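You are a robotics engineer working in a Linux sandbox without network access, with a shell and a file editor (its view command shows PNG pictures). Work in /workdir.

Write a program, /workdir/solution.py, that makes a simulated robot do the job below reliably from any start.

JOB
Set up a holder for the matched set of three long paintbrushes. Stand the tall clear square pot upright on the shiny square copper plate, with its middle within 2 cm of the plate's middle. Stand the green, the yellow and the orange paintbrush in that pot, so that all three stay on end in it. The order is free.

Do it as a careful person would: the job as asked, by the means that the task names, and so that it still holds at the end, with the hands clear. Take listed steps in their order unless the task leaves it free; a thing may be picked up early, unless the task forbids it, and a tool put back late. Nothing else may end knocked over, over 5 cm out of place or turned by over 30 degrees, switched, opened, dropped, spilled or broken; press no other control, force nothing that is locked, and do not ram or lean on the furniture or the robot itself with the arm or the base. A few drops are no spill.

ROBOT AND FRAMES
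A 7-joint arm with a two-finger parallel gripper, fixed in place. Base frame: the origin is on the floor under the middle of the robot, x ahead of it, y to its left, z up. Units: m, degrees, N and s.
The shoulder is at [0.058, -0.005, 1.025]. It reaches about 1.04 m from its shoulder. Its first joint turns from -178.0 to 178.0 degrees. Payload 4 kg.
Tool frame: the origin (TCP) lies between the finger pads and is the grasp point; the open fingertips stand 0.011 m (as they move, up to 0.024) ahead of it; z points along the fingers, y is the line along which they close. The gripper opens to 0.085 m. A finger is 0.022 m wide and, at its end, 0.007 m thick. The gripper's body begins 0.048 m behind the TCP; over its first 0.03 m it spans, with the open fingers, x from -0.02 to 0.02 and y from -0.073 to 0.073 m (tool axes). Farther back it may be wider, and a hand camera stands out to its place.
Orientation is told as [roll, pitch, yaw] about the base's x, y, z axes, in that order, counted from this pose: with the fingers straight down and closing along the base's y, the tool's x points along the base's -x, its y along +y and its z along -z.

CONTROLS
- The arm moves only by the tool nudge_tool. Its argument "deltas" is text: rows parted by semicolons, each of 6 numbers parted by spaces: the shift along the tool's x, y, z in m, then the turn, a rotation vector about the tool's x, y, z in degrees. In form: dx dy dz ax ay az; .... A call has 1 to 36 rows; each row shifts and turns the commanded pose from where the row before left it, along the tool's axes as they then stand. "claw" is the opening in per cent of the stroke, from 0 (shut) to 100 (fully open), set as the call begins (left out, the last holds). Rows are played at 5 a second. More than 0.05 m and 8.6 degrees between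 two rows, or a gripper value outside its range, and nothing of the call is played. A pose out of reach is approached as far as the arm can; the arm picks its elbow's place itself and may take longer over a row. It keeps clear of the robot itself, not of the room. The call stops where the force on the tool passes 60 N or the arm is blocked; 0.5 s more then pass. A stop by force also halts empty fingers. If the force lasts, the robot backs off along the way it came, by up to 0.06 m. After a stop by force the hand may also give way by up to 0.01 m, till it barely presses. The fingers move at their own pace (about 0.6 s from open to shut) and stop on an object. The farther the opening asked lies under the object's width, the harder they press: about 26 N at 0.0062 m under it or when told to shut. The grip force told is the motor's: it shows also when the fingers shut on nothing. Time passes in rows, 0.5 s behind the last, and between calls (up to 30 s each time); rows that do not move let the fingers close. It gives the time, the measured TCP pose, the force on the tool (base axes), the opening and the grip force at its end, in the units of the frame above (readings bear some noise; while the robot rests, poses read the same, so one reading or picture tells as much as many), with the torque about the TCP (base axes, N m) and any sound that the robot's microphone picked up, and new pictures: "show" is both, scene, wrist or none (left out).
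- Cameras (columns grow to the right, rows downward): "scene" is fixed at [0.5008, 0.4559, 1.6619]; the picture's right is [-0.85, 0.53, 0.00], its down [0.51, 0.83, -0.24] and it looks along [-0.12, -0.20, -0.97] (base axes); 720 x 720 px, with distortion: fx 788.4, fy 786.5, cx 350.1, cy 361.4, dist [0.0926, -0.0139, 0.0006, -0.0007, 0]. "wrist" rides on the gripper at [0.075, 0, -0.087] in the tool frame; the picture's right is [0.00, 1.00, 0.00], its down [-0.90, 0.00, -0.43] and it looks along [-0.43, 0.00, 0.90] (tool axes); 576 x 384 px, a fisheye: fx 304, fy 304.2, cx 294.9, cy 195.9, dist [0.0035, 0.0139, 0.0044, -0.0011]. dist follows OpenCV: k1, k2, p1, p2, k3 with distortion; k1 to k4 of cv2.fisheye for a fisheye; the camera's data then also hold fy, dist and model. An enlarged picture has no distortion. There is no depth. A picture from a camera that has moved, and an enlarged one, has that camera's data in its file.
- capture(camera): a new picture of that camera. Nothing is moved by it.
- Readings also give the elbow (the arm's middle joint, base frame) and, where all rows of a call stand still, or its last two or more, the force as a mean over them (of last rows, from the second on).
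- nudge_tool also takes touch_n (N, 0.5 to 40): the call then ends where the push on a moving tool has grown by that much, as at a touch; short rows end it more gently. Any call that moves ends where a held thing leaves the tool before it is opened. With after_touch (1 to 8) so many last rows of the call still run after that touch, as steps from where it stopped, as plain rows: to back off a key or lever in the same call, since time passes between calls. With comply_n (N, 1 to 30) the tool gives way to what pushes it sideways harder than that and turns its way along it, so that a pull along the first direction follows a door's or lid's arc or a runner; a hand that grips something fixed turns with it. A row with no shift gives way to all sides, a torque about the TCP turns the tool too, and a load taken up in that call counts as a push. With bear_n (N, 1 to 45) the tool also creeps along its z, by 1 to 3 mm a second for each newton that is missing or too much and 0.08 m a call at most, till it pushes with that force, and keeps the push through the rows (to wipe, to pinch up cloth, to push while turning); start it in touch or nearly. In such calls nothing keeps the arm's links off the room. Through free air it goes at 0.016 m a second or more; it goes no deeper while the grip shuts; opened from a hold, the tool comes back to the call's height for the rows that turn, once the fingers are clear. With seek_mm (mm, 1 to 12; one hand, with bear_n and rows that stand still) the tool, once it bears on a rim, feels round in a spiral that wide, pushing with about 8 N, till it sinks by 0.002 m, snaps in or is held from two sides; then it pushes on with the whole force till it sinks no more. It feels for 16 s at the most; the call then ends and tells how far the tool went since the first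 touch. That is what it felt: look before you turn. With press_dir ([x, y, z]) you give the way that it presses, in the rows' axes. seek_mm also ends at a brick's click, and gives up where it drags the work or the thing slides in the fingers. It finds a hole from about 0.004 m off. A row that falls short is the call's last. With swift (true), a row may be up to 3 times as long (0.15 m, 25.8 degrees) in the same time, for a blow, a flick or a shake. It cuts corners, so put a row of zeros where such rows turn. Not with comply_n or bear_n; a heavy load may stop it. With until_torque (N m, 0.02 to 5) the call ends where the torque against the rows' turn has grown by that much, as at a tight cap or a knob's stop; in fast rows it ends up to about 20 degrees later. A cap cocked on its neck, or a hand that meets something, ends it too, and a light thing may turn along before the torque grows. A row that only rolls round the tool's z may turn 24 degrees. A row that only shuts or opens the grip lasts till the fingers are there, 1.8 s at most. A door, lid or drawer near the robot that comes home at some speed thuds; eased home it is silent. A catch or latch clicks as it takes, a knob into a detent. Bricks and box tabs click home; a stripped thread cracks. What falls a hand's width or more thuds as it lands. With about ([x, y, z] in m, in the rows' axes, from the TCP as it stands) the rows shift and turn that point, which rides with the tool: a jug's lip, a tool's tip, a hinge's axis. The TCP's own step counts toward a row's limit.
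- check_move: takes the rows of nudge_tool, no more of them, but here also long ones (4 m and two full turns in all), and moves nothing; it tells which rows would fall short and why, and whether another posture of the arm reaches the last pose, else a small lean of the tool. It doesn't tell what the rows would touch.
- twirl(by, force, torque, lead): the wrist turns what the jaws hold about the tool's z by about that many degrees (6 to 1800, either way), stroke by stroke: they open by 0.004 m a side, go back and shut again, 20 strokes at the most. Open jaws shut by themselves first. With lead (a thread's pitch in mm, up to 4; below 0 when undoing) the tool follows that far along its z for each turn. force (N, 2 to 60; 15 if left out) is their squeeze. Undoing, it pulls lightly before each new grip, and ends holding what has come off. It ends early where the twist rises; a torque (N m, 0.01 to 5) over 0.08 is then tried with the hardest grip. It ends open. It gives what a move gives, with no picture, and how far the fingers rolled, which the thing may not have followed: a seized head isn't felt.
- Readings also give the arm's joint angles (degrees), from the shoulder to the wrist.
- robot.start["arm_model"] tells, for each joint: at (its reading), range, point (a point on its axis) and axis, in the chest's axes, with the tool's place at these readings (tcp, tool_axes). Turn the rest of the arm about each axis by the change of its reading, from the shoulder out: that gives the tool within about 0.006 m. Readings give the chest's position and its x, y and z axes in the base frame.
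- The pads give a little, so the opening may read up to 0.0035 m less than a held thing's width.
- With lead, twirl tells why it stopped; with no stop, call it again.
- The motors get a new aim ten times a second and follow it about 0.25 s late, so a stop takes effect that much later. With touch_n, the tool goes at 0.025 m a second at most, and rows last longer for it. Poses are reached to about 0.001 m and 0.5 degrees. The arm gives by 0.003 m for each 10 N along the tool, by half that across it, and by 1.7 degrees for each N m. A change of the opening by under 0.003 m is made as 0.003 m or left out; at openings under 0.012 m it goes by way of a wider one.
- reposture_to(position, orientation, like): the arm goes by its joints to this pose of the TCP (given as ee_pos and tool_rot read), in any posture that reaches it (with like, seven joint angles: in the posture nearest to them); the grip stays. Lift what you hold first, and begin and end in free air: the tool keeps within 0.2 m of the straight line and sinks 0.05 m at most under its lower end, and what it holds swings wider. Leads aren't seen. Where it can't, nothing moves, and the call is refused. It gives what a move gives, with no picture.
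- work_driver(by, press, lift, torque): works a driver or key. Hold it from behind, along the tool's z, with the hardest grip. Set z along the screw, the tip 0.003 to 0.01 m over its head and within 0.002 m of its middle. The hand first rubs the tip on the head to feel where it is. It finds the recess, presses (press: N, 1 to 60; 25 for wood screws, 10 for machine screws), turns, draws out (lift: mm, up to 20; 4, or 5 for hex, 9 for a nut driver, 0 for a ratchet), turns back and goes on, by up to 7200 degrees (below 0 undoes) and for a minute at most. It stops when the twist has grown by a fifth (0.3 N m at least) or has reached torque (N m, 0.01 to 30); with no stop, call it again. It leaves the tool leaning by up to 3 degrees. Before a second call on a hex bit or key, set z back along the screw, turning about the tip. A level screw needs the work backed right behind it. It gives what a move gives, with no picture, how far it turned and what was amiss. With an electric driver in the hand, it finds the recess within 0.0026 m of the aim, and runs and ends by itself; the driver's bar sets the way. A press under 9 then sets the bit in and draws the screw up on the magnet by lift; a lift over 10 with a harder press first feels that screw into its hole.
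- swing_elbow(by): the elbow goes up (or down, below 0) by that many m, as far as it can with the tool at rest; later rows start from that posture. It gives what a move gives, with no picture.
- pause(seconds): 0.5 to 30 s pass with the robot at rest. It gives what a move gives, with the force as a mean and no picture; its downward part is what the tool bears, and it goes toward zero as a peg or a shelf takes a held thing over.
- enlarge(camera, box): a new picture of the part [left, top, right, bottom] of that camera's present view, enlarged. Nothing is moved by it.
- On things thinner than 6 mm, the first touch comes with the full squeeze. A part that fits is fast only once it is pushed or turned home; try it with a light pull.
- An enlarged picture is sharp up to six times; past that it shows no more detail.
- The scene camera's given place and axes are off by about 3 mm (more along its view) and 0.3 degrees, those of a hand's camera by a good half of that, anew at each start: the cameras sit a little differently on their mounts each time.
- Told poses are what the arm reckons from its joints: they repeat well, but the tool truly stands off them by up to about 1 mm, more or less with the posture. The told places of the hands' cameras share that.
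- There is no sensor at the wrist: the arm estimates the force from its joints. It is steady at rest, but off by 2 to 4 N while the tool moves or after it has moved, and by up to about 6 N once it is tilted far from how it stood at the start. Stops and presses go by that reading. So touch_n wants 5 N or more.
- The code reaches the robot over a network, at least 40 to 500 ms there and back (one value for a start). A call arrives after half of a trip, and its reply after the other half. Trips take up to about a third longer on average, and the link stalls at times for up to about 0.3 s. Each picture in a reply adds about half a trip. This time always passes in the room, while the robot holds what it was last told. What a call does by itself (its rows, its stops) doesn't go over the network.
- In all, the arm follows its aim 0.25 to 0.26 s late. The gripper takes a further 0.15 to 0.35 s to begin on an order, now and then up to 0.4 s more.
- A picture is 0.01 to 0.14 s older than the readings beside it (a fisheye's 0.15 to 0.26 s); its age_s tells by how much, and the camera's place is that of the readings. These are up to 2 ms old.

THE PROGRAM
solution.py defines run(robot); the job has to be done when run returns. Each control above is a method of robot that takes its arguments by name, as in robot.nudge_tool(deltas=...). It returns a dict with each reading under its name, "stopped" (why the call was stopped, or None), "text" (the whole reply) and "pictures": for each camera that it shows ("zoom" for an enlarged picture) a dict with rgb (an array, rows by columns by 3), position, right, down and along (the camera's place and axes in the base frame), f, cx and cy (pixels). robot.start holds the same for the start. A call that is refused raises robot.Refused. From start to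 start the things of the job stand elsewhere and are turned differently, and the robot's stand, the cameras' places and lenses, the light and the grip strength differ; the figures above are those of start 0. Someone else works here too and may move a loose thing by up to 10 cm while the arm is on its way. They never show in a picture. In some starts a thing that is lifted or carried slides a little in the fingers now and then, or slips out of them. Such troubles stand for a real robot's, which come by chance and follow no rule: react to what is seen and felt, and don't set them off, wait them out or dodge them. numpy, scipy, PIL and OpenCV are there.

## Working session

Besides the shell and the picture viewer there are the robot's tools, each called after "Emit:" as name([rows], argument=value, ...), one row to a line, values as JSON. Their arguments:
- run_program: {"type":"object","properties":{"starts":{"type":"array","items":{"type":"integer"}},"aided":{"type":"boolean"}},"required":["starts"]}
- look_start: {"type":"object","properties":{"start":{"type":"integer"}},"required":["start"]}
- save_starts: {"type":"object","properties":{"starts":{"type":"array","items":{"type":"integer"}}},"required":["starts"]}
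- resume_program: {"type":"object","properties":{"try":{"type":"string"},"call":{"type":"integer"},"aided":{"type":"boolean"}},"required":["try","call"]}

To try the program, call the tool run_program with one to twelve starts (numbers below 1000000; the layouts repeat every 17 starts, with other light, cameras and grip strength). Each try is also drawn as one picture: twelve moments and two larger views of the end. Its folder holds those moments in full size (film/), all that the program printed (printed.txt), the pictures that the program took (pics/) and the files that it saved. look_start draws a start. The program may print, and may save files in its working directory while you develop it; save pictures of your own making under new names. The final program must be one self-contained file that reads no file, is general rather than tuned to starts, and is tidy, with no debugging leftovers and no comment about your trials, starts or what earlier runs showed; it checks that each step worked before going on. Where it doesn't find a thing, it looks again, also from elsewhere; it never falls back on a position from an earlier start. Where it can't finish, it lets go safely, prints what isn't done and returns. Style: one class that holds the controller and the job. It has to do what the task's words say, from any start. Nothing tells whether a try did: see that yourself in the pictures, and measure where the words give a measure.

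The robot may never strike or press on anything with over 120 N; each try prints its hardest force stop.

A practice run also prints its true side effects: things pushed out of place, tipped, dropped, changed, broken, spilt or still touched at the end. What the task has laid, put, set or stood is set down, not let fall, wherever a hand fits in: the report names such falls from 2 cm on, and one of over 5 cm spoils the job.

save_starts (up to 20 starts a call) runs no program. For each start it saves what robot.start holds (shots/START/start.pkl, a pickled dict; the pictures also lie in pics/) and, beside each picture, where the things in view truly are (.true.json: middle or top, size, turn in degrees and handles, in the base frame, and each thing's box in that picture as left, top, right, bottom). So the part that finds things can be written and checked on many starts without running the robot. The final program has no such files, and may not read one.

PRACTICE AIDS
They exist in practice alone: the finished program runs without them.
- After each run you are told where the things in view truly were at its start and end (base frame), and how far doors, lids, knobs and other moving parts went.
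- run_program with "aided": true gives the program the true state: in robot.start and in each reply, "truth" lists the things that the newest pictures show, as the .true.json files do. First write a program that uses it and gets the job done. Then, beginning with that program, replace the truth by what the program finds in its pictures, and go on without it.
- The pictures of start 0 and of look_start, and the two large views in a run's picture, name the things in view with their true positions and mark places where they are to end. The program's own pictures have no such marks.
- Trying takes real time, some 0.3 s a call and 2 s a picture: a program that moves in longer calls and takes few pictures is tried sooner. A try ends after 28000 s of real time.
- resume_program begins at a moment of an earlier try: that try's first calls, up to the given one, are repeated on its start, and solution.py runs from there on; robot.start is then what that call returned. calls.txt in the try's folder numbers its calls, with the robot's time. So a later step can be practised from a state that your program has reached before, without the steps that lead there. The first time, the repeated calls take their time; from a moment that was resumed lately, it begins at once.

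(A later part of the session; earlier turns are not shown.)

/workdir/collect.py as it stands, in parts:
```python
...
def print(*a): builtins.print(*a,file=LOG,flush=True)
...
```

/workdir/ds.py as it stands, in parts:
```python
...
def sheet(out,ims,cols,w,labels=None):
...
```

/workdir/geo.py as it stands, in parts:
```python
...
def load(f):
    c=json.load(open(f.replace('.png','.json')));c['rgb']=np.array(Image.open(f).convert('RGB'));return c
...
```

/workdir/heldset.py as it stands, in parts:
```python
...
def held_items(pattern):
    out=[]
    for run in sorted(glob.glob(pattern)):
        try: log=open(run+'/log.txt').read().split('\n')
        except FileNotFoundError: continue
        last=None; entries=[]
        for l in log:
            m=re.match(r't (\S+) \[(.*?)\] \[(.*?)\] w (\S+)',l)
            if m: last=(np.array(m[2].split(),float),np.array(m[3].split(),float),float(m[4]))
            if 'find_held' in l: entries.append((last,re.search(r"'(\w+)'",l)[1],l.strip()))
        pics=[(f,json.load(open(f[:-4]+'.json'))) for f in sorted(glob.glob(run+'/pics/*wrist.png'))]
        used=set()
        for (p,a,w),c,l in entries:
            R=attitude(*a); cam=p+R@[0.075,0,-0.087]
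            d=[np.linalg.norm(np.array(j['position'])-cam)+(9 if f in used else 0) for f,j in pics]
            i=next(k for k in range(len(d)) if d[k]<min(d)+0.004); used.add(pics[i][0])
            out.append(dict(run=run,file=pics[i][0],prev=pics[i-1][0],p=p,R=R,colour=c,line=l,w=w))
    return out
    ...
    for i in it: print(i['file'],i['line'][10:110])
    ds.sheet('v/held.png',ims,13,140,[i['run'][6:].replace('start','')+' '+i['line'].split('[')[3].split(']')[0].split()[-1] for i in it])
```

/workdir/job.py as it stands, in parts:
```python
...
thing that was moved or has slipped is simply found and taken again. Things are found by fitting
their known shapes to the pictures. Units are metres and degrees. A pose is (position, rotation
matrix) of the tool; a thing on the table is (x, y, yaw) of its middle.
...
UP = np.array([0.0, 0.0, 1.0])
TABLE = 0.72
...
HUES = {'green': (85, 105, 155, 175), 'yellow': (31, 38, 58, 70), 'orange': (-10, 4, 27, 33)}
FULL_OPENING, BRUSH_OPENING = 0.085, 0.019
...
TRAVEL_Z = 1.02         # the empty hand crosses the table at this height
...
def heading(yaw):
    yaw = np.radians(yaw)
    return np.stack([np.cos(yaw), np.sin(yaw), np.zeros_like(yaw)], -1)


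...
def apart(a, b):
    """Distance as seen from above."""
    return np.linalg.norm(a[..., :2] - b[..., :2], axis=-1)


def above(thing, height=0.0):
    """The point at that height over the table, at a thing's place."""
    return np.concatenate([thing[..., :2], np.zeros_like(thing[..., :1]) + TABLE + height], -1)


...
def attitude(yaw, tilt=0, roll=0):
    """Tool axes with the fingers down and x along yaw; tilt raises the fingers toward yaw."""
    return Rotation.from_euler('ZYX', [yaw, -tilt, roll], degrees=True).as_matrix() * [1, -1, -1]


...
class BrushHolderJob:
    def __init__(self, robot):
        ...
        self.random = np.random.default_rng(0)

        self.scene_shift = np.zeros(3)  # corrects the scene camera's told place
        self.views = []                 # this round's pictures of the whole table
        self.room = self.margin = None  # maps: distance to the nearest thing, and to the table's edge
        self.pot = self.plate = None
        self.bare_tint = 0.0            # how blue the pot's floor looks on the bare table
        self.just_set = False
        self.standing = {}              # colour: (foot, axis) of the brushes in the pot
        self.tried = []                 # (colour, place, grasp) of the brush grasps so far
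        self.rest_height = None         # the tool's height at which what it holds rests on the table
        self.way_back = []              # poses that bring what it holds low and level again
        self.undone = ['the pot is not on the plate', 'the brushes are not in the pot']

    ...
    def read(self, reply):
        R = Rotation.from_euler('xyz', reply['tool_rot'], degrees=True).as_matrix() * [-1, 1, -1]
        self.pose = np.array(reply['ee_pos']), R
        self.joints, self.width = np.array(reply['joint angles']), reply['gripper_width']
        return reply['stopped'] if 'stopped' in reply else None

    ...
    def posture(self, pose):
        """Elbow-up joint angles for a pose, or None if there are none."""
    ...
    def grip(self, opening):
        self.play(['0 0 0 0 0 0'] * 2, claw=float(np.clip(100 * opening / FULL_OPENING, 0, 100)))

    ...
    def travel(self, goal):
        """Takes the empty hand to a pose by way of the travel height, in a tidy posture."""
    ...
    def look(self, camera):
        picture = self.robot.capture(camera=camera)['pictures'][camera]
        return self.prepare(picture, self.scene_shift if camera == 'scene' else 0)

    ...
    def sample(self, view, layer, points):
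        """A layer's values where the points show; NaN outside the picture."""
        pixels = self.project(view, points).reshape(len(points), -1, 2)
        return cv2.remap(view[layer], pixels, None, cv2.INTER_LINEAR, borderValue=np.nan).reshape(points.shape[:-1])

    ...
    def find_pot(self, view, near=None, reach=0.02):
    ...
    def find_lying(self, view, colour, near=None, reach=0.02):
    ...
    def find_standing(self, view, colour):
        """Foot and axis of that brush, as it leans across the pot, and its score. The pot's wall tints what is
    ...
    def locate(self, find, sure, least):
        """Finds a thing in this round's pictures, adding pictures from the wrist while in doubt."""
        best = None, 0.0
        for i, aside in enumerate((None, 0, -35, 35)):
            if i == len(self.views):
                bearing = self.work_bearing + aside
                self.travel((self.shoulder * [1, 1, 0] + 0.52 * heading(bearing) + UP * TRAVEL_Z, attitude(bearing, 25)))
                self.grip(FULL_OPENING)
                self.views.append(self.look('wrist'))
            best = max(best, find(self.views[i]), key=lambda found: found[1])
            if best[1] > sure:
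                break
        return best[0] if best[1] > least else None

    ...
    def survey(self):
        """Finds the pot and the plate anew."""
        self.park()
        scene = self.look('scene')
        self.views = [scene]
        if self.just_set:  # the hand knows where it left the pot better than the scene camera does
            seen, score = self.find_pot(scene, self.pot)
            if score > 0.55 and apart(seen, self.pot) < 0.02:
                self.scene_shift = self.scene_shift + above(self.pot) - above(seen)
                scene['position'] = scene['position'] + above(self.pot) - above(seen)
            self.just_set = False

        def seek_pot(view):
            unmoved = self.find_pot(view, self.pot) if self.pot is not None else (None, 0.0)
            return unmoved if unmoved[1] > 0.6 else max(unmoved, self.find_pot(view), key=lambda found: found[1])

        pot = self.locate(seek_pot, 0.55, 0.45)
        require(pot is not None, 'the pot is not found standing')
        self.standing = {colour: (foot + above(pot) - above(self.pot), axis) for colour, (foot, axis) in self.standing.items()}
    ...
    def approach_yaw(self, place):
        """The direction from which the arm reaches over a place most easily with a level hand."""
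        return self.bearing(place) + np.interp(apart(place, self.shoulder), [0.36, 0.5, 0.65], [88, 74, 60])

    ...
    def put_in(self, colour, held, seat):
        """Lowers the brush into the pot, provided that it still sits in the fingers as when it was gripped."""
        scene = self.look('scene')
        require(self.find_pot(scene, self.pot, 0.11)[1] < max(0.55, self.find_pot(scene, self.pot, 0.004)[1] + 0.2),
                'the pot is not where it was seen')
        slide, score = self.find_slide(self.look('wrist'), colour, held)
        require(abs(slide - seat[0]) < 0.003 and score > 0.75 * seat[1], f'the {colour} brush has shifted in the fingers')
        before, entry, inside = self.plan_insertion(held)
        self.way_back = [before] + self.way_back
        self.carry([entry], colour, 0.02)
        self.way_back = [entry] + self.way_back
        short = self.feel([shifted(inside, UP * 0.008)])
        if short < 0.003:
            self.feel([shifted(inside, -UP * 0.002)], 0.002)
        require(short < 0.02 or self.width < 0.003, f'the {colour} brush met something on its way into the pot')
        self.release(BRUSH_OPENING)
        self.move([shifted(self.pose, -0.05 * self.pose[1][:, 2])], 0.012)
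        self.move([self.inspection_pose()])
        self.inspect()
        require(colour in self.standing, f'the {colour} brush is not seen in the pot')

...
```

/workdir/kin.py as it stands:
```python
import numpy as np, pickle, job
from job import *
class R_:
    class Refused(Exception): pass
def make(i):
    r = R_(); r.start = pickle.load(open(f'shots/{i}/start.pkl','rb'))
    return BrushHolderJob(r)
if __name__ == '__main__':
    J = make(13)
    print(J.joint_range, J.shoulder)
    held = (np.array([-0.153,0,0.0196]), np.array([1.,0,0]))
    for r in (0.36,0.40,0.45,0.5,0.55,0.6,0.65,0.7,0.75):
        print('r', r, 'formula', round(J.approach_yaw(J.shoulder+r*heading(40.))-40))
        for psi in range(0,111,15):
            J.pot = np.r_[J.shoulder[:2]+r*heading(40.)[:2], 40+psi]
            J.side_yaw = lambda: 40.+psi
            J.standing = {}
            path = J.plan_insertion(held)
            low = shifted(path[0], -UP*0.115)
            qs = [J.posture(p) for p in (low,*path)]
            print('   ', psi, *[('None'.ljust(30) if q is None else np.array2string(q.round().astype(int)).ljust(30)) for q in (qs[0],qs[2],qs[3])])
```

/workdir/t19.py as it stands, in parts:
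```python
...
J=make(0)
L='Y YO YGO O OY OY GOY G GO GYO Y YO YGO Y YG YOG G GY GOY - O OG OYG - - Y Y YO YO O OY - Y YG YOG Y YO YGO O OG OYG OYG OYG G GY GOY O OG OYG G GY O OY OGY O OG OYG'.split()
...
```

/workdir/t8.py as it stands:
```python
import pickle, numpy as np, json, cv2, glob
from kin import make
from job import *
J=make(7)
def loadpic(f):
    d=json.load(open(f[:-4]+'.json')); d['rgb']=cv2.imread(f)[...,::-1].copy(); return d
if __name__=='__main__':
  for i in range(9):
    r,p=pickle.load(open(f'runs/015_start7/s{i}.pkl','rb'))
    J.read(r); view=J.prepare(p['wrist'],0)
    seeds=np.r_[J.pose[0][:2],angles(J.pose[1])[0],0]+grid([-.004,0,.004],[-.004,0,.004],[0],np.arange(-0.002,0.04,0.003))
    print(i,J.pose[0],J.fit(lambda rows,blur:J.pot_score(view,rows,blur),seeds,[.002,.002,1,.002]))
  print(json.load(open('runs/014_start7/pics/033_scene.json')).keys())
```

View /workdir/v/fs.png

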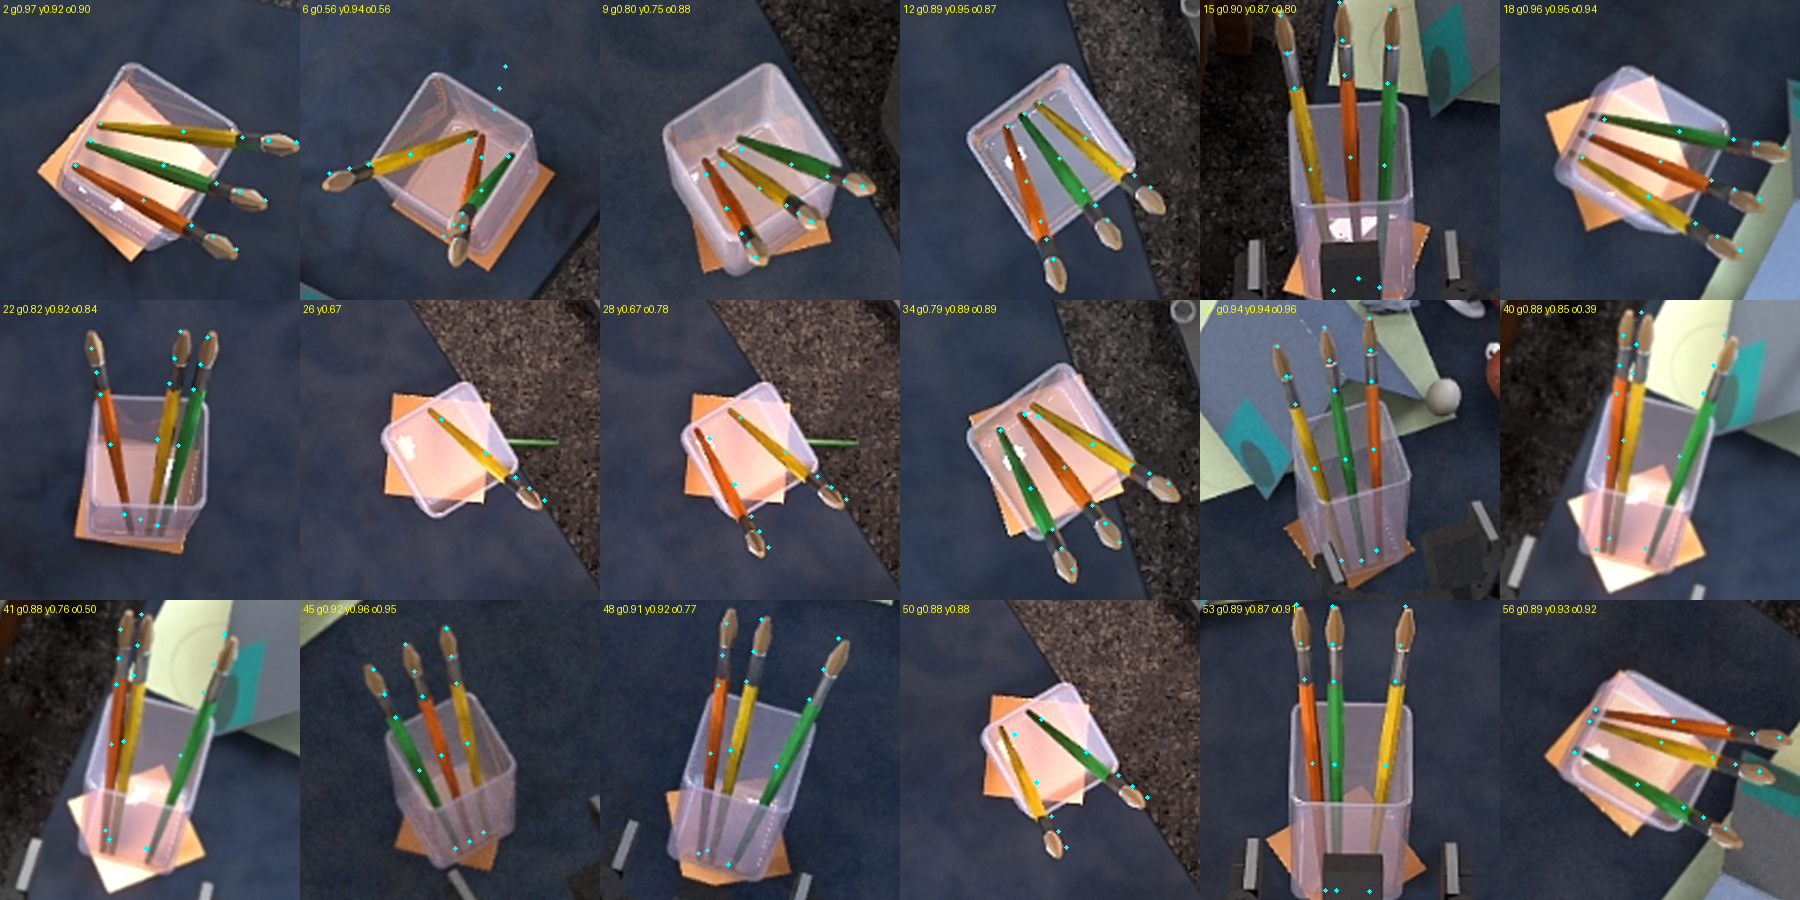

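```bash
cd /workdir && cat > t22.py <<'EOF'
import sys; sys.argv=['','[]']
exec(open('t19.py').read())
T=[];F=[]
for i,(o,(w,s)) in enumerate(zip(P,V)):
    if i in (19,31): continue
    J.pot=o['pot']; res={}
    for c in HUES:
        (f,a),sc=J.find_standing(w,c)
        paint=J.sample(w,c,(f+a*np.linspace(0.1,0.14,9)[:,None])[None])
        (T if c[0].upper() in L[i] else F).append((round(float(paint.mean()),2),round(float(sc),2),'%d%s'%(i,c[0])))
print('true low',sorted(T)[:12]); print('  false high',sorted(F)[::-1][:12])
EOF
time python3 t22.py
```

```text
true low [(0.21, 0.91, '14g'), (0.23, 0.8, '21g'), (0.23, 0.8, '9g'), (0.23, 0.82, '22g'), (0.23, 0.89, '56g'), (0.23, 0.97, '2g'), (0.24, 0.9, '55g'), (0.25, 0.8, '8g'), (0.25, 0.88, '41g'), (0.25, 0.9, '15g'), (0.26, 0.56, '6g'), (0.26, 0.86, '42g')]
  false high [(0.16, 0.42, '25o'), (0.15, 0.4, '26o'), (0.07, 0.36, '50o'), (0.06, 0.0, '23o'), (0.05, 0.01, '24y'), (0.04, 0.27, '35o'), (0.04, 0.04, '3y'), (0.04, 0.02, '8y'), (0.03, 0.4, '0o'), (0.02, 0.23, '44o'), (0.02, 0.23, '13o'), (0.02, 0.22, '33o')]
real	0m28.545s
user	0m27.379s
sys	0m1.795s
```

```bash
cd /workdir && diff job_017.py job.py; grep -n "def inspect" -A24 job.py | sed -n 1,40p
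```

```text
402,404c402,405
<     def brush_score(self, view, colour, feet, axes, blur, least_shown=0.8):
<         """A brush is a tapered line of its colour, then a colourless ferrule, then tan bristles."""
<         s = np.arange(-0.009, 0.2, 0.003)
---
>     def brush_score(self, view, colour, feet, axes, blur, least_shown=0.8, start=-0.009):
>         """A brush is a tapered line of its colour, then a colourless ferrule, then tan bristles.
>         It is judged from start on, counted from its foot."""
>         s = np.arange(start, 0.2, 0.003)
469,475c470,476
<             thin = cv2.morphologyEx(paint, cv2.MORPH_TOPHAT, np.ones((7, 7))) > 0.07
<             lines = cv2.HoughLinesP(np.uint8(thin.T), 1, np.pi / 180, 14, minLineLength=16, maxLineGap=4)
<             ends = self.ticks[lines.reshape(-1, 2, 2)] if lines is not None else np.zeros((0, 2, 2))
<             i, turn, slide = grid(np.arange(len(ends)), [-2, 0, 2, 178, 180, 182], np.arange(-0.02, 0.07, 0.006)).T
<             ends = ends[i.astype(int)]
<             yaw = azimuth(ends[:, 1] - ends[:, 0]) + turn
<             seeds = np.c_[ends.mean(1) + heading(yaw)[:, :2] * slide[:, None], yaw]
---
>             thin = np.minimum(cv2.morphologyEx(paint, cv2.MORPH_TOPHAT, np.ones((7, 7))), 0.2)
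>             places = self.cells[(thin > 0.06) & (apart(self.cells, self.shoulder) < 0.95)]
>             yaws, steps = np.arange(0.0, 180, 2), np.linspace(-0.06, 0.06, 17)[:, None]
>             cover = np.stack([self.on_map(thin, places[:, None] + heading(yaw) * steps).mean(1) for yaw in yaws], 1)
>             handles = np.c_[places[:, :2], yaws[cover.argmax(1)]][cover.max(1) > 0.05]
>             seeds = np.vstack([handles, handles + [0, 0, 180]])
>             seeds[:, :2] += heading(seeds[:, 2])[:, :2] * (BRUSH_L - HANDLE_END) / 2
487,489c488,490
<     def find_standing(self, side, top, colour):
<         """Foot and axis of that brush if it stands in the pot, else None. The view from the side decides;
<         the one from the top helps to tell how it leans."""
---
>     def find_standing(self, view, colour):
>         """Foot and axis of that brush, as it leans across the pot, and its score. The pot's wall tints what is
>         behind it, so only the upper half counts."""
496c497
<         def score(rows, blur, help_from_top=0.5):  # the pot tints what is in it, so the colour is judged above its rim
---
>         def score(rows, blur):
498,504c499,503
<             paint = self.sample(side, colour, feet[:, None] + axes[:, None] * np.linspace(0.122, 0.138, 6)[:, None])
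<             shape = self.brush_score(side, colour, feet, axes, blur) + help_from_top * self.brush_score(top, colour, feet, axes, blur)
<             return shape * (0.2 + 0.8 * ramp(np.nan_to_num(paint).mean(1), 0.02, 0.15))
< 
<         seeds = grid(*[np.linspace(-0.026, 0.026, 7)] * 4)
<         best, _ = self.fit(score, seeds[np.abs(seeds[:, 2:]).max(1) > 0.02], [0.005, 0.005, 0.003, 0.003])
<         return tuple(part[0] for part in line(best[None])) if score(best[None], 1, 0)[0] > 0.18 else None
---
>             return self.brush_score(view, colour, feet, axes, blur, start=0.09) * ramp(axes[:, 2], 1.1, 0.93)
> 
>         seeds = grid(*[np.linspace(-0.026, 0.026, 7)] * 2, *[np.linspace(-0.026, 0.026, 13)] * 2)
>         best, value = self.fit(score, seeds[np.abs(seeds[:, 2:]).max(1) > 0.02], [0.005, 0.005, 0.003, 0.003])
>         return tuple(part[0] for part in line(best[None])), value
669:    def inspection_pose(self):
670-        return above(self.pot, 0.195) - 0.11 * heading(self.side_yaw()), attitude(self.side_yaw(), 70)
671-
672:    def inspect(self):
673-        """Finds the brushes that stand in the pot, from the side and from above."""
674-        self.grip(FULL_OPENING)
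675-        side, top = self.look('wrist'), self.look('scene')
676-        found = {colour: self.find_standing(side, top, colour) for colour in HUES}
677-        self.standing = {colour: line for colour, line in found.items() if line is not None}
678-
679-    def find_brushes(self):
680-        """The places of the brushes that lie on the table; those in the pot are kept in self.standing."""
681-        seen = {colour: self.find_lying(self.views[0], colour) for colour in HUES}
682-        lying = {colour: place for colour, (place, score) in seen.items() if score > 0.7}
683-        if any(colour not in lying and colour not in self.standing for colour in HUES):
684-            self.travel(self.inspection_pose())
685-            self.inspect()
686-        self.standing = {colour: line for colour, line in self.standing.items() if colour not in lying}
687-        for colour in HUES:
688-            if colour not in lying and colour not in self.standing:
689-                lying[colour] = self.locate(lambda view: self.find_lying(view, colour), 0.7, 0.55)
690-        return {colour: place for colour, place in lying.items() if place is not None}
691-
692-    def brush_grasp(self, brush, length, tilt, turn):
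693-        """The pose that pinches a lying brush that far from its foot, the fingertips just off the table."""
694-        foot, axis = self.lying_line(brush)
695-        R = attitude(brush[2] + turn, tilt)
696-        depth = FINGERTIP - (BRUSH_R - 0.0008 - 0.011 * abs(R[2, 0])) / abs(R[2, 2])
```

```bash
cd /workdir && python3 - <<'EOF'
s=open('/workdir/job.py').read()
def rep(a,b):
    global s
    assert s.count(a)==1,a
    s=s.replace(a,b)
rep('''        """Finds the brushes that stand in the pot, from the side and from above."""
        self.grip(FULL_OPENING)
        side, top = self.look('wrist'), self.look('scene')
        found = {colour: self.find_standing(side, top, colour) for colour in HUES}
        self.standing = {colour: line for colour, line in found.items() if line is not None}
''','''        """Sees which of the brushes that were brought to the pot stand in it."""
        self.grip(FULL_OPENING)
        view = self.look('wrist')
        found = {colour: self.find_standing(view, colour) for colour in HUES if colour in self.brought}
        self.standing = {colour: line for colour, (line, score) in found.items() if score > 0.3}
''')
rep('''        lying = {colour: place for colour, (place, score) in seen.items() if score > 0.7}
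        if any(colour not in lying and colour not in self.standing for colour in HUES):
''','''        lying = {colour: place for colour, (place, score) in seen.items() if score > 0.66}
        if any(colour not in lying and colour not in self.standing for colour in self.brought):
''')
rep('''self.find_lying(view, colour), 0.7, 0.55)''','''self.find_lying(view, colour), 0.7, 0.58)''')
rep('''        self.standing = {}              # colour: (foot, axis) of the brushes in the pot
''','''        self.brought = set()            # colours of the brushes that have been held over the pot
        self.standing = {}              # colour: (foot, axis) of the brushes in the pot
''')
rep('''        self.way_back = [before] + self.way_back
''','''        self.brought.add(colour)
        self.way_back = [before] + self.way_back
''')
rep('''                bearing = self.work_bearing + aside
                self.travel((self.shoulder * [1, 1, 0] + 0.52 * heading(bearing) + UP * TRAVEL_Z, attitude(bearing, 25)))
''','''                place = self.shoulder + 0.54 * heading(self.work_bearing + aside)
                yaw = self.approach_yaw(place)
                self.travel((above(place, TRAVEL_Z - TABLE) - 0.17 * heading(yaw), attitude(yaw, 50)))
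''')
rep('''            if score > 0.55 and apart(seen, self.pot) < 0.02:
''','''            if score > 0.4 and apart(seen, self.pot) < 0.02:
''')
rep('''        def seek_pot(view):
            unmoved = self.find_pot(view, self.pot) if self.pot is not None else (None, 0.0)
            return unmoved if unmoved[1] > 0.6 else max(unmoved, self.find_pot(view), key=lambda found: found[1])

        pot = self.locate(seek_pot, 0.55, 0.45)
''','''        def seek_pot(view):  # less evidence will do where the pot is known to have stood
            unmoved, score = self.find_pot(view, self.pot) if self.pot is not None else (None, 0.0)
            if score > 0.6:
                return unmoved, score
            return max((unmoved, score + 0.1), self.find_pot(view), key=lambda found: found[1])

        pot = self.locate(seek_pot, 0.58, 0.48)
''')
open('/workdir/job.py','w').write(s)
EOF
cat > t23.py <<'EOF'
from job import *
from kin import make
for i in range(0,57,2):
    J=make(i); o=[]
    for aside in (0,-35,35):
        place = J.shoulder + 0.54 * heading(J.work_bearing + aside)
        yaw = J.approach_yaw(place)
        q=J.posture((above(place, TRAVEL_Z - TABLE) - 0.17 * heading(yaw), attitude(yaw, 50)))
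        o.append(None if q is None else q.round().astype(int))
    print(i,round(J.work_bearing),*o)
EOF
python3 t23.py | head -30; cat job.py devtail.py > solution.py
```

```text
0 39 [-17  42 -23  74 -32  84 115] [-52  42 -23  74 -32  85 115] [ 18  42 -23  75 -32  84 116]
2 21 [-34  42 -23  73 -32  84 114] [-69  42 -23  74 -32  84 115] [  1  43 -23  73 -32  84 114]
4 51 [ -5  43 -23  73 -32  85 115] [-40  43 -23  73 -32  85 115] [ 29  42 -23  73 -32  85 115]
6 49 [ -7  42 -23  73 -32  85 115] [-42  43 -23  73 -32  85 115] [ 28  42 -23  74 -32  84 115]
8 44 [-11  43 -23  73 -32  85 115] [-46  43 -23  73 -32  85 114] [ 23  43 -23  73 -32  85 115]
10 42 [-14  43 -23  73 -32  85 115] [-49  43 -23  73 -32  85 114] [ 21  42 -23  73 -32  85 115]
12 50 [ -6  43 -23  73 -32  85 115] [-40  43 -23  73 -32  85 114] [ 29  42 -23  73 -32  85 115]
14 32 [-24  43 -23  73 -32  85 115] [-59  43 -23  73 -32  85 114] [ 11  43 -23  73 -32  85 115]
16 43 [-14  42 -23  75 -32  84 115] [-48  42 -23  74 -32  85 115] [ 22  41 -23  75 -32  84 115]
18 36 [-20  42 -23  74 -32  84 115] [-55  42 -23  74 -32  85 115] [ 15  42 -23  75 -32  84 116]
20 40 [-16  43 -23  73 -32  85 115] [-50  43 -23  73 -32  85 115] [ 19  42 -23  73 -32  85 115]
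22 36 [-20  42 -23  75 -32  84 115] [-55  42 -23  74 -32  85 115] [ 15  42 -23  75 -32  84 115]
24 49 [ -7  43 -23  73 -32  85 115] [-41  43 -23  73 -32  85 114] [ 28  42 -23  73 -32  85 115]
26 46 [-10  43 -23  73 -32  85 115] [-45  43 -23  73 -32  85 115] [ 25  42 -23  73 -32  85 115]
28 40 [-16  42 -23  75 -32  84 115] [-51  42 -23  74 -32  85 115] [ 19  41 -23  75 -32  84 115]
30 43 [-14  42 -23  75 -32  84 115] [-49  42 -23  74 -32  85 115] [ 21  42 -23  75 -32  84 115]
32 40 [-16  43 -23  73 -32  85 115] [-51  43 -23  73 -32  85 115] [ 18  42 -23  73 -32  85 115]
34 41 [-15  43 -23  73 -32  85 115] [-50  43 -23  73 -32  85 115] [ 19  42 -23  74 -32  85 115]
36 51 [ -4  43 -23  73 -32  85 115] [-39  43 -23  73 -32  85 115] [ 30  42 -23  73 -32  85 115]
38 36 [-20  43 -23  73 -32  85 115] [-55  43 -23  73 -32  85 115] [ 14  42 -23  73 -32  85 115]
40 47 [ -9  43 -23  73 -32  85 115] [-44  43 -23  73 -32  85 115] [ 25  42 -23  74 -32  85 115]
42 49 [ -7  43 -23  73 -32  85 115] [-42  43 -23  73 -32  85 115] [ 28  42 -23  73 -32  85 115]
44 32 [-24  42 -23  74 -32  85 115] [-59  42 -23  73 -32  85 115] [ 10  42 -23  75 -32  84 116]
46 46 [ -9  43 -23  73 -32  85 115] [-44  43 -23  73 -32  84 114] [ 25  43 -23  73 -32  85 115]
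48 38 [-19  42 -23  74 -32  84 115] [-53  42 -23  74 -32  85 115] [ 17  42 -23  75 -32  84 116]
50 50 [ -7  42 -23  75 -32  84 115] [-42  42 -23  74 -32  85 115] [ 28  42 -23  75 -32  84 116]
52 33 [-24  42 -23  73 -32  85 115] [-58  43 -23  73 -32  85 115] [ 11  42 -23  74 -32  85 115]
54 42 [-14  43 -23  73 -32  85 115] [-49  43 -23  73 -32  85 115] [ 20  42 -23  73 -32  85 115]
56 36 [-20  43 -23  73 -32  85 115] [-55  43 -23  73 -32  85 114] [ 15  43 -23  73 -32  85 115]
```

Emit:
run_program(starts=[5,14,15,16])

```text
start 5: the program ran to its end; ended at 357 s after 157 calls; force stops 0; side effects: none; picture: runs/018_start5/film.png
truly, at the start (base frame, m): clear brush pot middle [0.37, 0.547, 0.779], turned 159.0 degrees; copper plate middle [0.321, 0.406, 0.721], turned 7.0 degrees; paintbrush middle [0.504, 0.42, 0.724], turned -37.0 degrees; clear pot top [0.37, 0.547, 0.724], turned 159.0 degrees; paintbrush middle [0.486, 0.219, 0.725], turned -38.0 degrees; paintbrush middle [0.714, 0.296, 0.725], turned -60.0 degrees
truly, at the end (base frame, m): clear brush pot middle [0.32, 0.407, 0.781], turned 131.0 degrees; copper plate middle [0.321, 0.406, 0.721], turned 7.0 degrees; paintbrush middle [0.301, 0.407, 0.812], turned 139.0 degrees; clear pot top [0.32, 0.407, 0.726], turned 131.0 degrees; paintbrush middle [0.329, 0.432, 0.812], turned 122.0 degrees; paintbrush middle [0.315, 0.42, 0.812], turned 132.0 degrees
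Setback: the yellow brush has shifted in the fingers.
Done: the pot stands on the plate with the three brushes in it.

start 14: the program ran to its end; ended at 317 s after 147 calls; force stops 0; side effects: none; picture: runs/018_start14/film.png
truly, at the start (base frame, m): clear brush pot middle [0.479, 0.521, 0.779], turned 114.0 degrees; copper plate middle [0.286, 0.38, 0.721], turned -179.0 degrees; paintbrush middle [0.508, 0.135, 0.725], turned 133.0 degrees; clear pot top [0.479, 0.521, 0.724], turned 114.0 degrees; paintbrush middle [0.509, 0.338, 0.725], turned -165.0 degrees; paintbrush middle [0.621, 0.207, 0.725], turned -143.0 degrees; folded card middle [0.208, 0.581, 0.767], turned -33.0 degrees; green paper middle [0.177, 0.601, 0.72], its own corners [[0.027, 0.597, 0.72], [0.159, 0.452, 0.72], [0.326, 0.605, 0.72], [0.194, 0.75, 0.72]], 100% lying open; dry clay piece middle [0.312, 0.613, 0.73], turned -95.0 degrees; clay hedgehog middle [0.354, 0.649, 0.733], turned 145.0 degrees; crumpled tissue middle [0.242, 0.678, 0.726], turned 31.0 degrees; clay snail middle [0.29, 0.703, 0.738], turned 155.0 degrees; clay scraper middle [0.408, 0.658, 0.722], turned -83.0 degrees; dry clay piece middle [0.374, 0.68, 0.729], turned -95.0 degrees
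truly, at the end (base frame, m): clear brush pot middle [0.286, 0.381, 0.781], turned 140.0 degrees; copper plate middle [0.286, 0.38, 0.721], turned -179.0 degrees; paintbrush middle [0.289, 0.404, 0.812], turned 130.0 degrees; clear pot top [0.286, 0.381, 0.726], turned 140.0 degrees; paintbrush middle [0.263, 0.373, 0.812], turned 153.0 degrees; paintbrush middle [0.276, 0.388, 0.812], turned 138.0 degrees
Setback: the yellow brush is no longer between the fingers.
Done: the pot stands on the plate with the three brushes in it.

start 15: the program ran to its end; ended at 769 s after 370 calls; force stops 0; side effects: none; picture: runs/018_start15/film.png
truly, at the start (base frame, m): clear brush pot middle [0.5, 0.514, 0.779], turned -141.0 degrees; copper plate middle [0.364, 0.5, 0.721], turned 159.0 degrees; paintbrush middle [0.62, 0.134, 0.725], turned 149.0 degrees; clear pot top [0.5, 0.514, 0.724], turned -141.0 degrees; paintbrush middle [0.401, 0.243, 0.725], turned -42.0 degrees; paintbrush middle [0.511, 0.363, 0.725], turned 146.0 degrees; folded card middle [0.208, 0.581, 0.767], turned -33.0 degrees; green paper middle [0.177, 0.601, 0.72], its own corners [[0.027, 0.597, 0.72], [0.159, 0.452, 0.72], [0.326, 0.605, 0.72], [0.194, 0.75, 0.72]], 100% lying open; dry clay piece middle [0.312, 0.613, 0.73], turned -95.0 degrees; crumpled tissue middle [0.242, 0.678, 0.726], turned 31.0 degrees; spatula middle [0.072, 0.717, 0.721], turned 10.0 degrees; slime cup middle [0.131, 0.737, 0.737], turned -45.0 degrees; toothpick middle [0.007, 0.714, 0.721], turned -107.0 degrees; clay snail middle [0.29, 0.703, 0.738], turned 155.0 degrees; dry clay piece middle [0.25, 0.731, 0.728], turned -95.0 degrees; clay hedgehog middle [0.354, 0.649,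 0.733], turned 145.0 degrees
truly, at the end (base frame, m): clear brush pot middle [0.364, 0.502, 0.781], turned -144.0 degrees; copper plate middle [0.364, 0.5, 0.721], turned 159.0 degrees; paintbrush middle [0.58, 0.296, 0.724], turned 91.0 degrees; clear pot top [0.364, 0.502, 0.726], turned -144.0 degrees; paintbrush middle [0.339, 0.499, 0.812], turned 141.0 degrees; paintbrush middle [0.529, 0.313, 0.724], turned 97.0 degrees
Setback: the orange brush has shifted in the fingers.
Setback: the yellow brush has shifted in the fingers.
Setback: the orange brush has shifted in the fingers.
Setback: the orange brush has shifted in the fingers.
Setback: the green brush has shifted in the fingers.
Setback: the green brush has shifted in the fingers.
Setback: the green brush has shifted in the fingers.
Setback: the orange brush has shifted in the fingers.
Setback: the orange brush has shifted in the fingers.
Setback: the green brush has shifted in the fingers.
Setback: the green brush has shifted in the fingers.
Setback: the green brush has shifted in the fingers.
Not done: the green brush is not in the pot; the orange brush is not in the pot.

start 16: the program ran to its end; ended at 1282 s after 687 calls; force stops 0; side effects: none; picture: runs/018_start16/film.png
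truly, at the start (base frame, m): clear brush pot middle [0.56, 0.642, 0.779], turned 55.0 degrees; copper plate middle [0.376, 0.451, 0.721], turned 118.0 degrees; paintbrush middle [0.513, 0.115, 0.725], turned 122.0 degrees; clear pot top [0.56, 0.642, 0.724], turned 55.0 degrees; paintbrush middle [0.51, 0.217, 0.725], turned 136.0 degrees; paintbrush middle [0.554, 0.263, 0.725], turned -29.0 degrees; scratch art board middle [0.779, 0.27, 0.721], turned -45.0 degrees; blank plywood gift tag middle [0.892, 0.14, 0.721], turned -45.0 degrees
truly, at the end (base frame, m): clear brush pot middle [0.377, 0.452, 0.781], turned 33.0 degrees; copper plate middle [0.376, 0.451, 0.721], turned 118.0 degrees; paintbrush middle [0.387, 0.473, 0.812], turned 112.0 degrees; clear pot top [0.377, 0.452, 0.726], turned 33.0 degrees; paintbrush middle [0.355, 0.452, 0.812], turned 133.0 degrees; paintbrush middle [0.533, 0.292, 0.724], turned 95.0 degrees
Setback: the orange brush has shifted in the fingers.
Setback: the orange brush slipped from its grip.
Setback: the green brush has shifted in the fingers.
Setback: the orange brush has shifted in the fingers.
Setback: the orange brush has shifted in the fingers.
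Setback: the orange brush has shifted in the fingers.
Setback: the orange brush has shifted in the fingers.
Setback: the orange brush has shifted in the fingers.
Setback: the orange brush has shifted in the fingers.
Setback: the orange brush has shifted in the fingers.
Setback: the orange brush has shifted in the fingers.
Setback: the orange brush has shifted in the fingers.
Setback: the orange brush is not where it was seen.
Setback: the orange brush has shifted in the fingers.
Not done: the orange brush is not in the pot.
```

```bash
cd /workdir && for s in 15 16 5; do echo == $s; grep -E "find_slide|SETBACK|choose_brush" runs/018_start$s/log.txt | cut -c1-120; done
```

```text
== 15
    choose_brush_grasp ['orange'] ((0.1530, 0, 0), True) 0.0s
    find_slide ['orange'] (0.0010, 0.9207) 0.2s
    find_slide ['orange'] (0.0007, 0.6852) 0.1s
SETBACK the orange brush has shifted in the fingers
    choose_brush_grasp ['yellow'] ((0.1530, 0, 0), True) 0.0s
    find_slide ['yellow'] (0.0008, 0.9418) 0.2s
    find_slide ['yellow'] (0.0044, 0.7139) 0.2s
SETBACK the yellow brush has shifted in the fingers
    choose_brush_grasp ['yellow'] ((0.1530, 0, 0), True) 0.0s
    find_slide ['yellow'] (0.0004, 0.9503) 0.1s
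    find_slide ['yellow'] (0.0002, 0.8663) 0.1s
    choose_brush_grasp ['orange'] ((0.1530, 0, 0), True) 0.0s
    find_slide ['orange'] (0.0008, 0.9365) 0.1s
    find_slide ['orange'] (0.0066, 0.6526) 0.1s
SETBACK the orange brush has shifted in the fingers
    choose_brush_grasp ['orange'] ((0.1530, 0, 0), True) 0.0s
    find_slide ['orange'] (0.0003, 0.9279) 0.2s
    find_slide ['orange'] (0.0062, 0.6342) 0.2s
SETBACK the orange brush has shifted in the fingers
    choose_brush_grasp ['green'] ((0.1530, 0, 0), True) 0.0s
    find_slide ['green'] (-0.0003, 0.9081) 0.2s
    find_slide ['green'] (0.0057, 0.6403) 0.2s
SETBACK the green brush has shifted in the fingers
    choose_brush_grasp ['green'] ((0.1530, 0, 0), True) 0.0s
    find_slide ['green'] (0.0011, 0.9308) 0.2s
    find_slide ['green'] (0.0063, 0.7222) 0.2s
SETBACK the green brush has shifted in the fingers
    choose_brush_grasp ['green'] ((0.1530, 0, 0), True) 0.0s
    find_slide ['green'] (0.0004, 0.9216) 0.2s
    find_slide ['green'] (0.0071, 0.7329) 0.1s
SETBACK the green brush has shifted in the fingers
    choose_brush_grasp ['orange'] ((0.1390, 0, 0), True) 0.0s
    find_slide ['orange'] (0.0010, 0.8706) 0.1s
    find_slide ['orange'] (0.0208, 0.4497) 0.2s
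SETBACK the orange brush has shifted in the fingers
    choose_brush_grasp ['orange'] ((0.1390, 0, 0), True) 0.0s
    find_slide ['orange'] (0.0007, 0.8486) 0.2s
    find_slide ['orange'] (0.0205, 0.4462) 0.2s
SETBACK the orange brush has shifted in the fingers
    choose_brush_grasp ['green'] ((0.1530, 0, 0), True) 0.0s
    find_slide ['green'] (0.0003, 0.9413) 0.2s
    find_slide ['green'] (0.0073, 0.7082) 0.2s
SETBACK the green brush has shifted in the fingers
    choose_brush_grasp ['green'] ((0.1530, 0, 0), True) 0.0s
    find_slide ['green'] (0.0004, 0.9259) 0.2s
    find_slide ['green'] (0.0053, 0.7081) 0.2s
SETBACK the green brush has shifted in the fingers
    choose_brush_grasp ['green'] ((0.1530, 0, 0), True) 0.0s
    find_slide ['green'] (0.0008, 0.9473) 0.2s
    find_slide ['green'] (0.0067, 0.7446) 0.2s
SETBACK the green brush has shifted in the fingers
== 16
    choose_brush_grasp ['orange'] ((0.1530, 0, 0), True) 0.0s
    find_slide ['orange'] (0.0012, 0.9043) 0.2s
    find_slide ['orange'] (0.0063, 0.8977) 0.2s
SETBACK the orange brush has shifted in the fingers
    choose_brush_grasp ['yellow'] ((0.1530, 0, 0), True) 0.0s
    find_slide ['yellow'] (0.0004, 0.8950) 0.2s
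    find_slide ['yellow'] (0.0025, 0.8526) 0.2s
    choose_brush_grasp ['orange'] ((0.1530, 0, 0), True) 0.0s
    find_slide ['orange'] (0.0009, 0.9072) 0.1s
SETBACK stopped in row 14: the held thing left the tool; the commanded pose is now the measured one
SETBACK the orange brush slipped from its grip
    choose_brush_grasp ['green'] ((0.1530, 0, 0), True) 0.0s
    find_slide ['green'] (0.0007, 0.9083) 0.1s
    find_slide ['green'] (0.0054, 0.9171) 0.1s
SETBACK the green brush has shifted in the fingers
    choose_brush_grasp ['green'] ((0.1530, 0, 0), True) 0.0s
    find_slide ['green'] (0.0007, 0.9075) 0.1s
    find_slide ['green'] (0.0012, 0.9225) 0.1s
    choose_brush_grasp ['orange'] ((0.1530, 0, 0), True) 0.0s
    find_slide ['orange'] (0.0011, 0.9276) 0.1s
    find_slide ['orange'] (0.0046, 0.7896) 0.2s
SETBACK the orange brush has shifted in the fingers
    choose_brush_grasp ['orange'] ((0.1390, 0, 0), True) 0.0s
    find_slide ['orange'] (0.0002, 0.8762) 0.2s
    find_slide ['orange'] (0.0149, 0.4745) 0.2s
SETBACK the orange brush has shifted in the fingers
    choose_brush_grasp ['orange'] ((0.1530, 0, 0), True) 0.0s
    find_slide ['orange'] (0.0013, 0.9275) 0.2s
    find_slide ['orange'] (0.0044, 0.8749) 0.2s
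SETBACK the orange brush has shifted in the fingers
    choose_brush_grasp ['orange'] ((0.1530, 0, 0), True) 0.0s
    find_slide ['orange'] (0.0009, 0.9090) 0.2s
    find_slide ['orange'] (0.0043, 0.8065) 0.2s
SETBACK the orange brush has shifted in the fingers
    choose_brush_grasp ['orange'] ((0.1390, 0, 0), True) 0.0s
    find_slide ['orange'] (0.0007, 0.8903) 0.2s
    find_slide ['orange'] (0.0151, 0.5143) 0.2s
SETBACK the orange brush has shifted in the fingers
    choose_brush_grasp ['orange'] ((0.1390, 0, 0), True) 0.0s
    find_slide ['orange'] (0.0004, 0.8773) 0.2s
    find_slide ['orange'] (0.0149, 0.5171) 0.2s
SETBACK the orange brush has shifted in the fingers
    choose_brush_grasp ['orange'] ((0.1530, 0, 0), True) 0.0s
    find_slide ['orange'] (0.0008, 0.9241) 0.2s
    find_slide ['orange'] (0.0039, 0.8515) 0.1s
SETBACK the orange brush has shifted in the fingers
    choose_brush_grasp ['orange'] ((0.1000, 0, 0), False) 0.0s
    find_slide ['orange'] (0.0006, 0.8984) 0.2s
    choose_brush_grasp ['orange'] ((0.1530, 0, 0), True) 0.0s
    find_slide ['orange'] (0.0008, 0.9131) 0.2s
    find_slide ['orange'] (0.0047, 0.8827) 0.2s
SETBACK the orange brush has shifted in the fingers
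    choose_brush_grasp ['orange'] ((0.1000, 0, 180), False) 0.0s
    find_slide ['orange'] (-0.0018, 0.8537) 0.2s
    choose_brush_grasp ['orange'] ((0.1390, 0, 0), True) 0.0s
    find_slide ['orange'] (0.0010, 0.8883) 0.2s
    find_slide ['orange'] (0.0135, 0.5175) 0.1s
SETBACK the orange brush has shifted in the fingers
    choose_brush_grasp ['orange'] ((0.0800, 0, 0), False) 0.0s
    find_slide ['orange'] (0.0012, 0.8663) 0.2s
    choose_brush_grasp ['orange'] ((0.1000, 0, 0), False) 0.0s
    find_slide ['orange'] (0.0012, 0.9127) 0.2s
    choose_brush_grasp ['orange'] ((0.0800, 0, 180), False) 0.0s
    find_slide ['orange'] (-0.0012, 0.8614) 0.2s
    choose_brush_grasp ['orange'] ((0.1000, 0, 180), False) 0.0s
    find_slide ['orange'] (0.0004, 0.8787) 0.2s
    choose_brush_grasp ['orange'] ((0.1200, 0, 0), False) 0.0s
    find_slide ['orange'] (0.0006, 0.8956) 0.2s
    choose_brush_grasp ['orange'] ((0.0800, 0, 0), False) 0.0s
    find_slide ['orange'] (0.0013, 0.8503) 0.2s
    choose_brush_grasp ['orange'] ((0.1200, 0, 180), False) 0.0s
    find_slide ['orange'] (-0.0009, 0.8511) 0.2s
    choose_brush_grasp ['orange'] ((0.0800, 0, 180), False) 0.0s
    find_slide ['orange'] (-0.0013, 0.8803) 0.1s
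    choose_brush_grasp ['orange'] ((0.0600, 0, 0), False) 0.0s
SETBACK the orange brush is not where it was seen
    choose_brush_grasp ['orange'] ((0.0600, 0, 180), False) 0.0s
    find_slide ['orange'] (-0.0007, 0.4777) 0.2s
    choose_brush_grasp ['orange'] ((0.1200, 0, 0), False) 0.0s
    find_slide ['orange'] (0.0010, 0.9150) 0.2s
    choose_brush_grasp ['orange'] ((0.1400, 0, 180), False) 0.0s
    find_slide ['orange'] (-0.0010, 0.8994) 0.1s
    choose_brush_grasp ['orange'] ((0.1390, 0, 0), True) 0.0s
    find_slide ['orange'] (0.0011, 0.8874) 0.2s
    find_slide ['orange'] (0.0163, 0.4409) 0.1s
SETBACK the orange brush has shifted in the fingers
== 5
    choose_brush_grasp ['green'] ((0.1530, 0, 0), True) 0.0s
    find_slide ['green'] (-0.0001, 0.8743) 0.1s
    find_slide ['green'] (-0.0017, 0.8442) 0.2s
    choose_brush_grasp ['yellow'] ((0.1530, 0, 0), True) 0.0s
    find_slide ['yellow'] (-0.0002, 0.8867) 0.1s
    find_slide ['yellow'] (0.0043, 0.8017) 0.1s
SETBACK the yellow brush has shifted in the fingers
    choose_brush_grasp ['yellow'] ((0.1530, 0, 0), True) 0.0s
    find_slide ['yellow'] (0.0002, 0.8417) 0.1s
    find_slide ['yellow'] (-0.0002, 0.8008) 0.1s
    choose_brush_grasp ['orange'] ((0.1530, 0, 0), True) 0.0s
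    find_slide ['orange'] (0.0005, 0.8348) 0.1s
    find_slide ['orange'] (-0.0019, 0.8227) 0.2s
```

```bash
cd /workdir && cat > slides.py <<'EOF'
import json, glob, re, sys, numpy as np, cv2
from job import *
from t8 import loadpic
def slide_items(pattern):
    """pairs (at grip, before pot) of find_slide calls with their pictures"""
    out=[]
    for run in sorted(glob.glob(pattern)):
        try: log=open(run+'/log.txt').read().split('\n')
        except FileNotFoundError: continue
        last=None; entries=[]; g=None
        for l in log:
            m=re.match(r't (\S+) \[(.*?)\] \[(.*?)\] w (\S+)',l)
            if m: last=(np.array(m[2].split(),float),np.array(m[3].split(),float),float(m[4]))
            if 'choose_brush_grasp' in l: g=eval(re.search(r"\] (\(\(.*\))",l)[1])
            if 'find_slide' in l: entries.append((last,re.search(r"'(\w+)'",l)[1],eval(re.search(r"\] (\(.*?\))",l)[1]),g))
        pics=[(f,json.load(open(f[:-4]+'.json'))) for f in sorted(glob.glob(run+'/pics/*wrist.png'))]
        start=0
        for (p,a,w),c,r,g in entries:
            R=attitude(*a); cam=p+R@[0.075,0,-0.087]
            d=[np.linalg.norm(np.array(j['position'])-cam) for f,j in pics]
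            i=next((k for k in range(start,len(d)) if d[k]<0.007),None)
            if i is None: continue
            low=p[2]<0.8
            if low and i+1<len(d) and d[i+1]<0.007: i+=1
            start=i+1
            out.append(dict(run=run,file=pics[i][0],p=p,R=R,colour=c,res=r,w=w,low=low,grasp=g))
    return out
if __name__=='__main__':
    import ds
    it=slide_items(sys.argv[1])[int(sys.argv[2]):int(sys.argv[3])]
    ims=[loadpic(i['file'])['rgb'][90:,235:355] for i in it]
    ds.sheet('v/held.png',ims,8,240,['%s %s L%.3f\n%.4f %.2f w%.4f'%(i['run'][6:].replace('start',''),i['file'][-13:-10],i['grasp'][0][0],*i['res'],i['w']) for i in it])
EOF
python3 slides.py 'runs/018_start15' 0 24; cp v/held.png v/held15.png;  python3 slides.py 'runs/018_start16' 0 16
```

```text
(no output)
```

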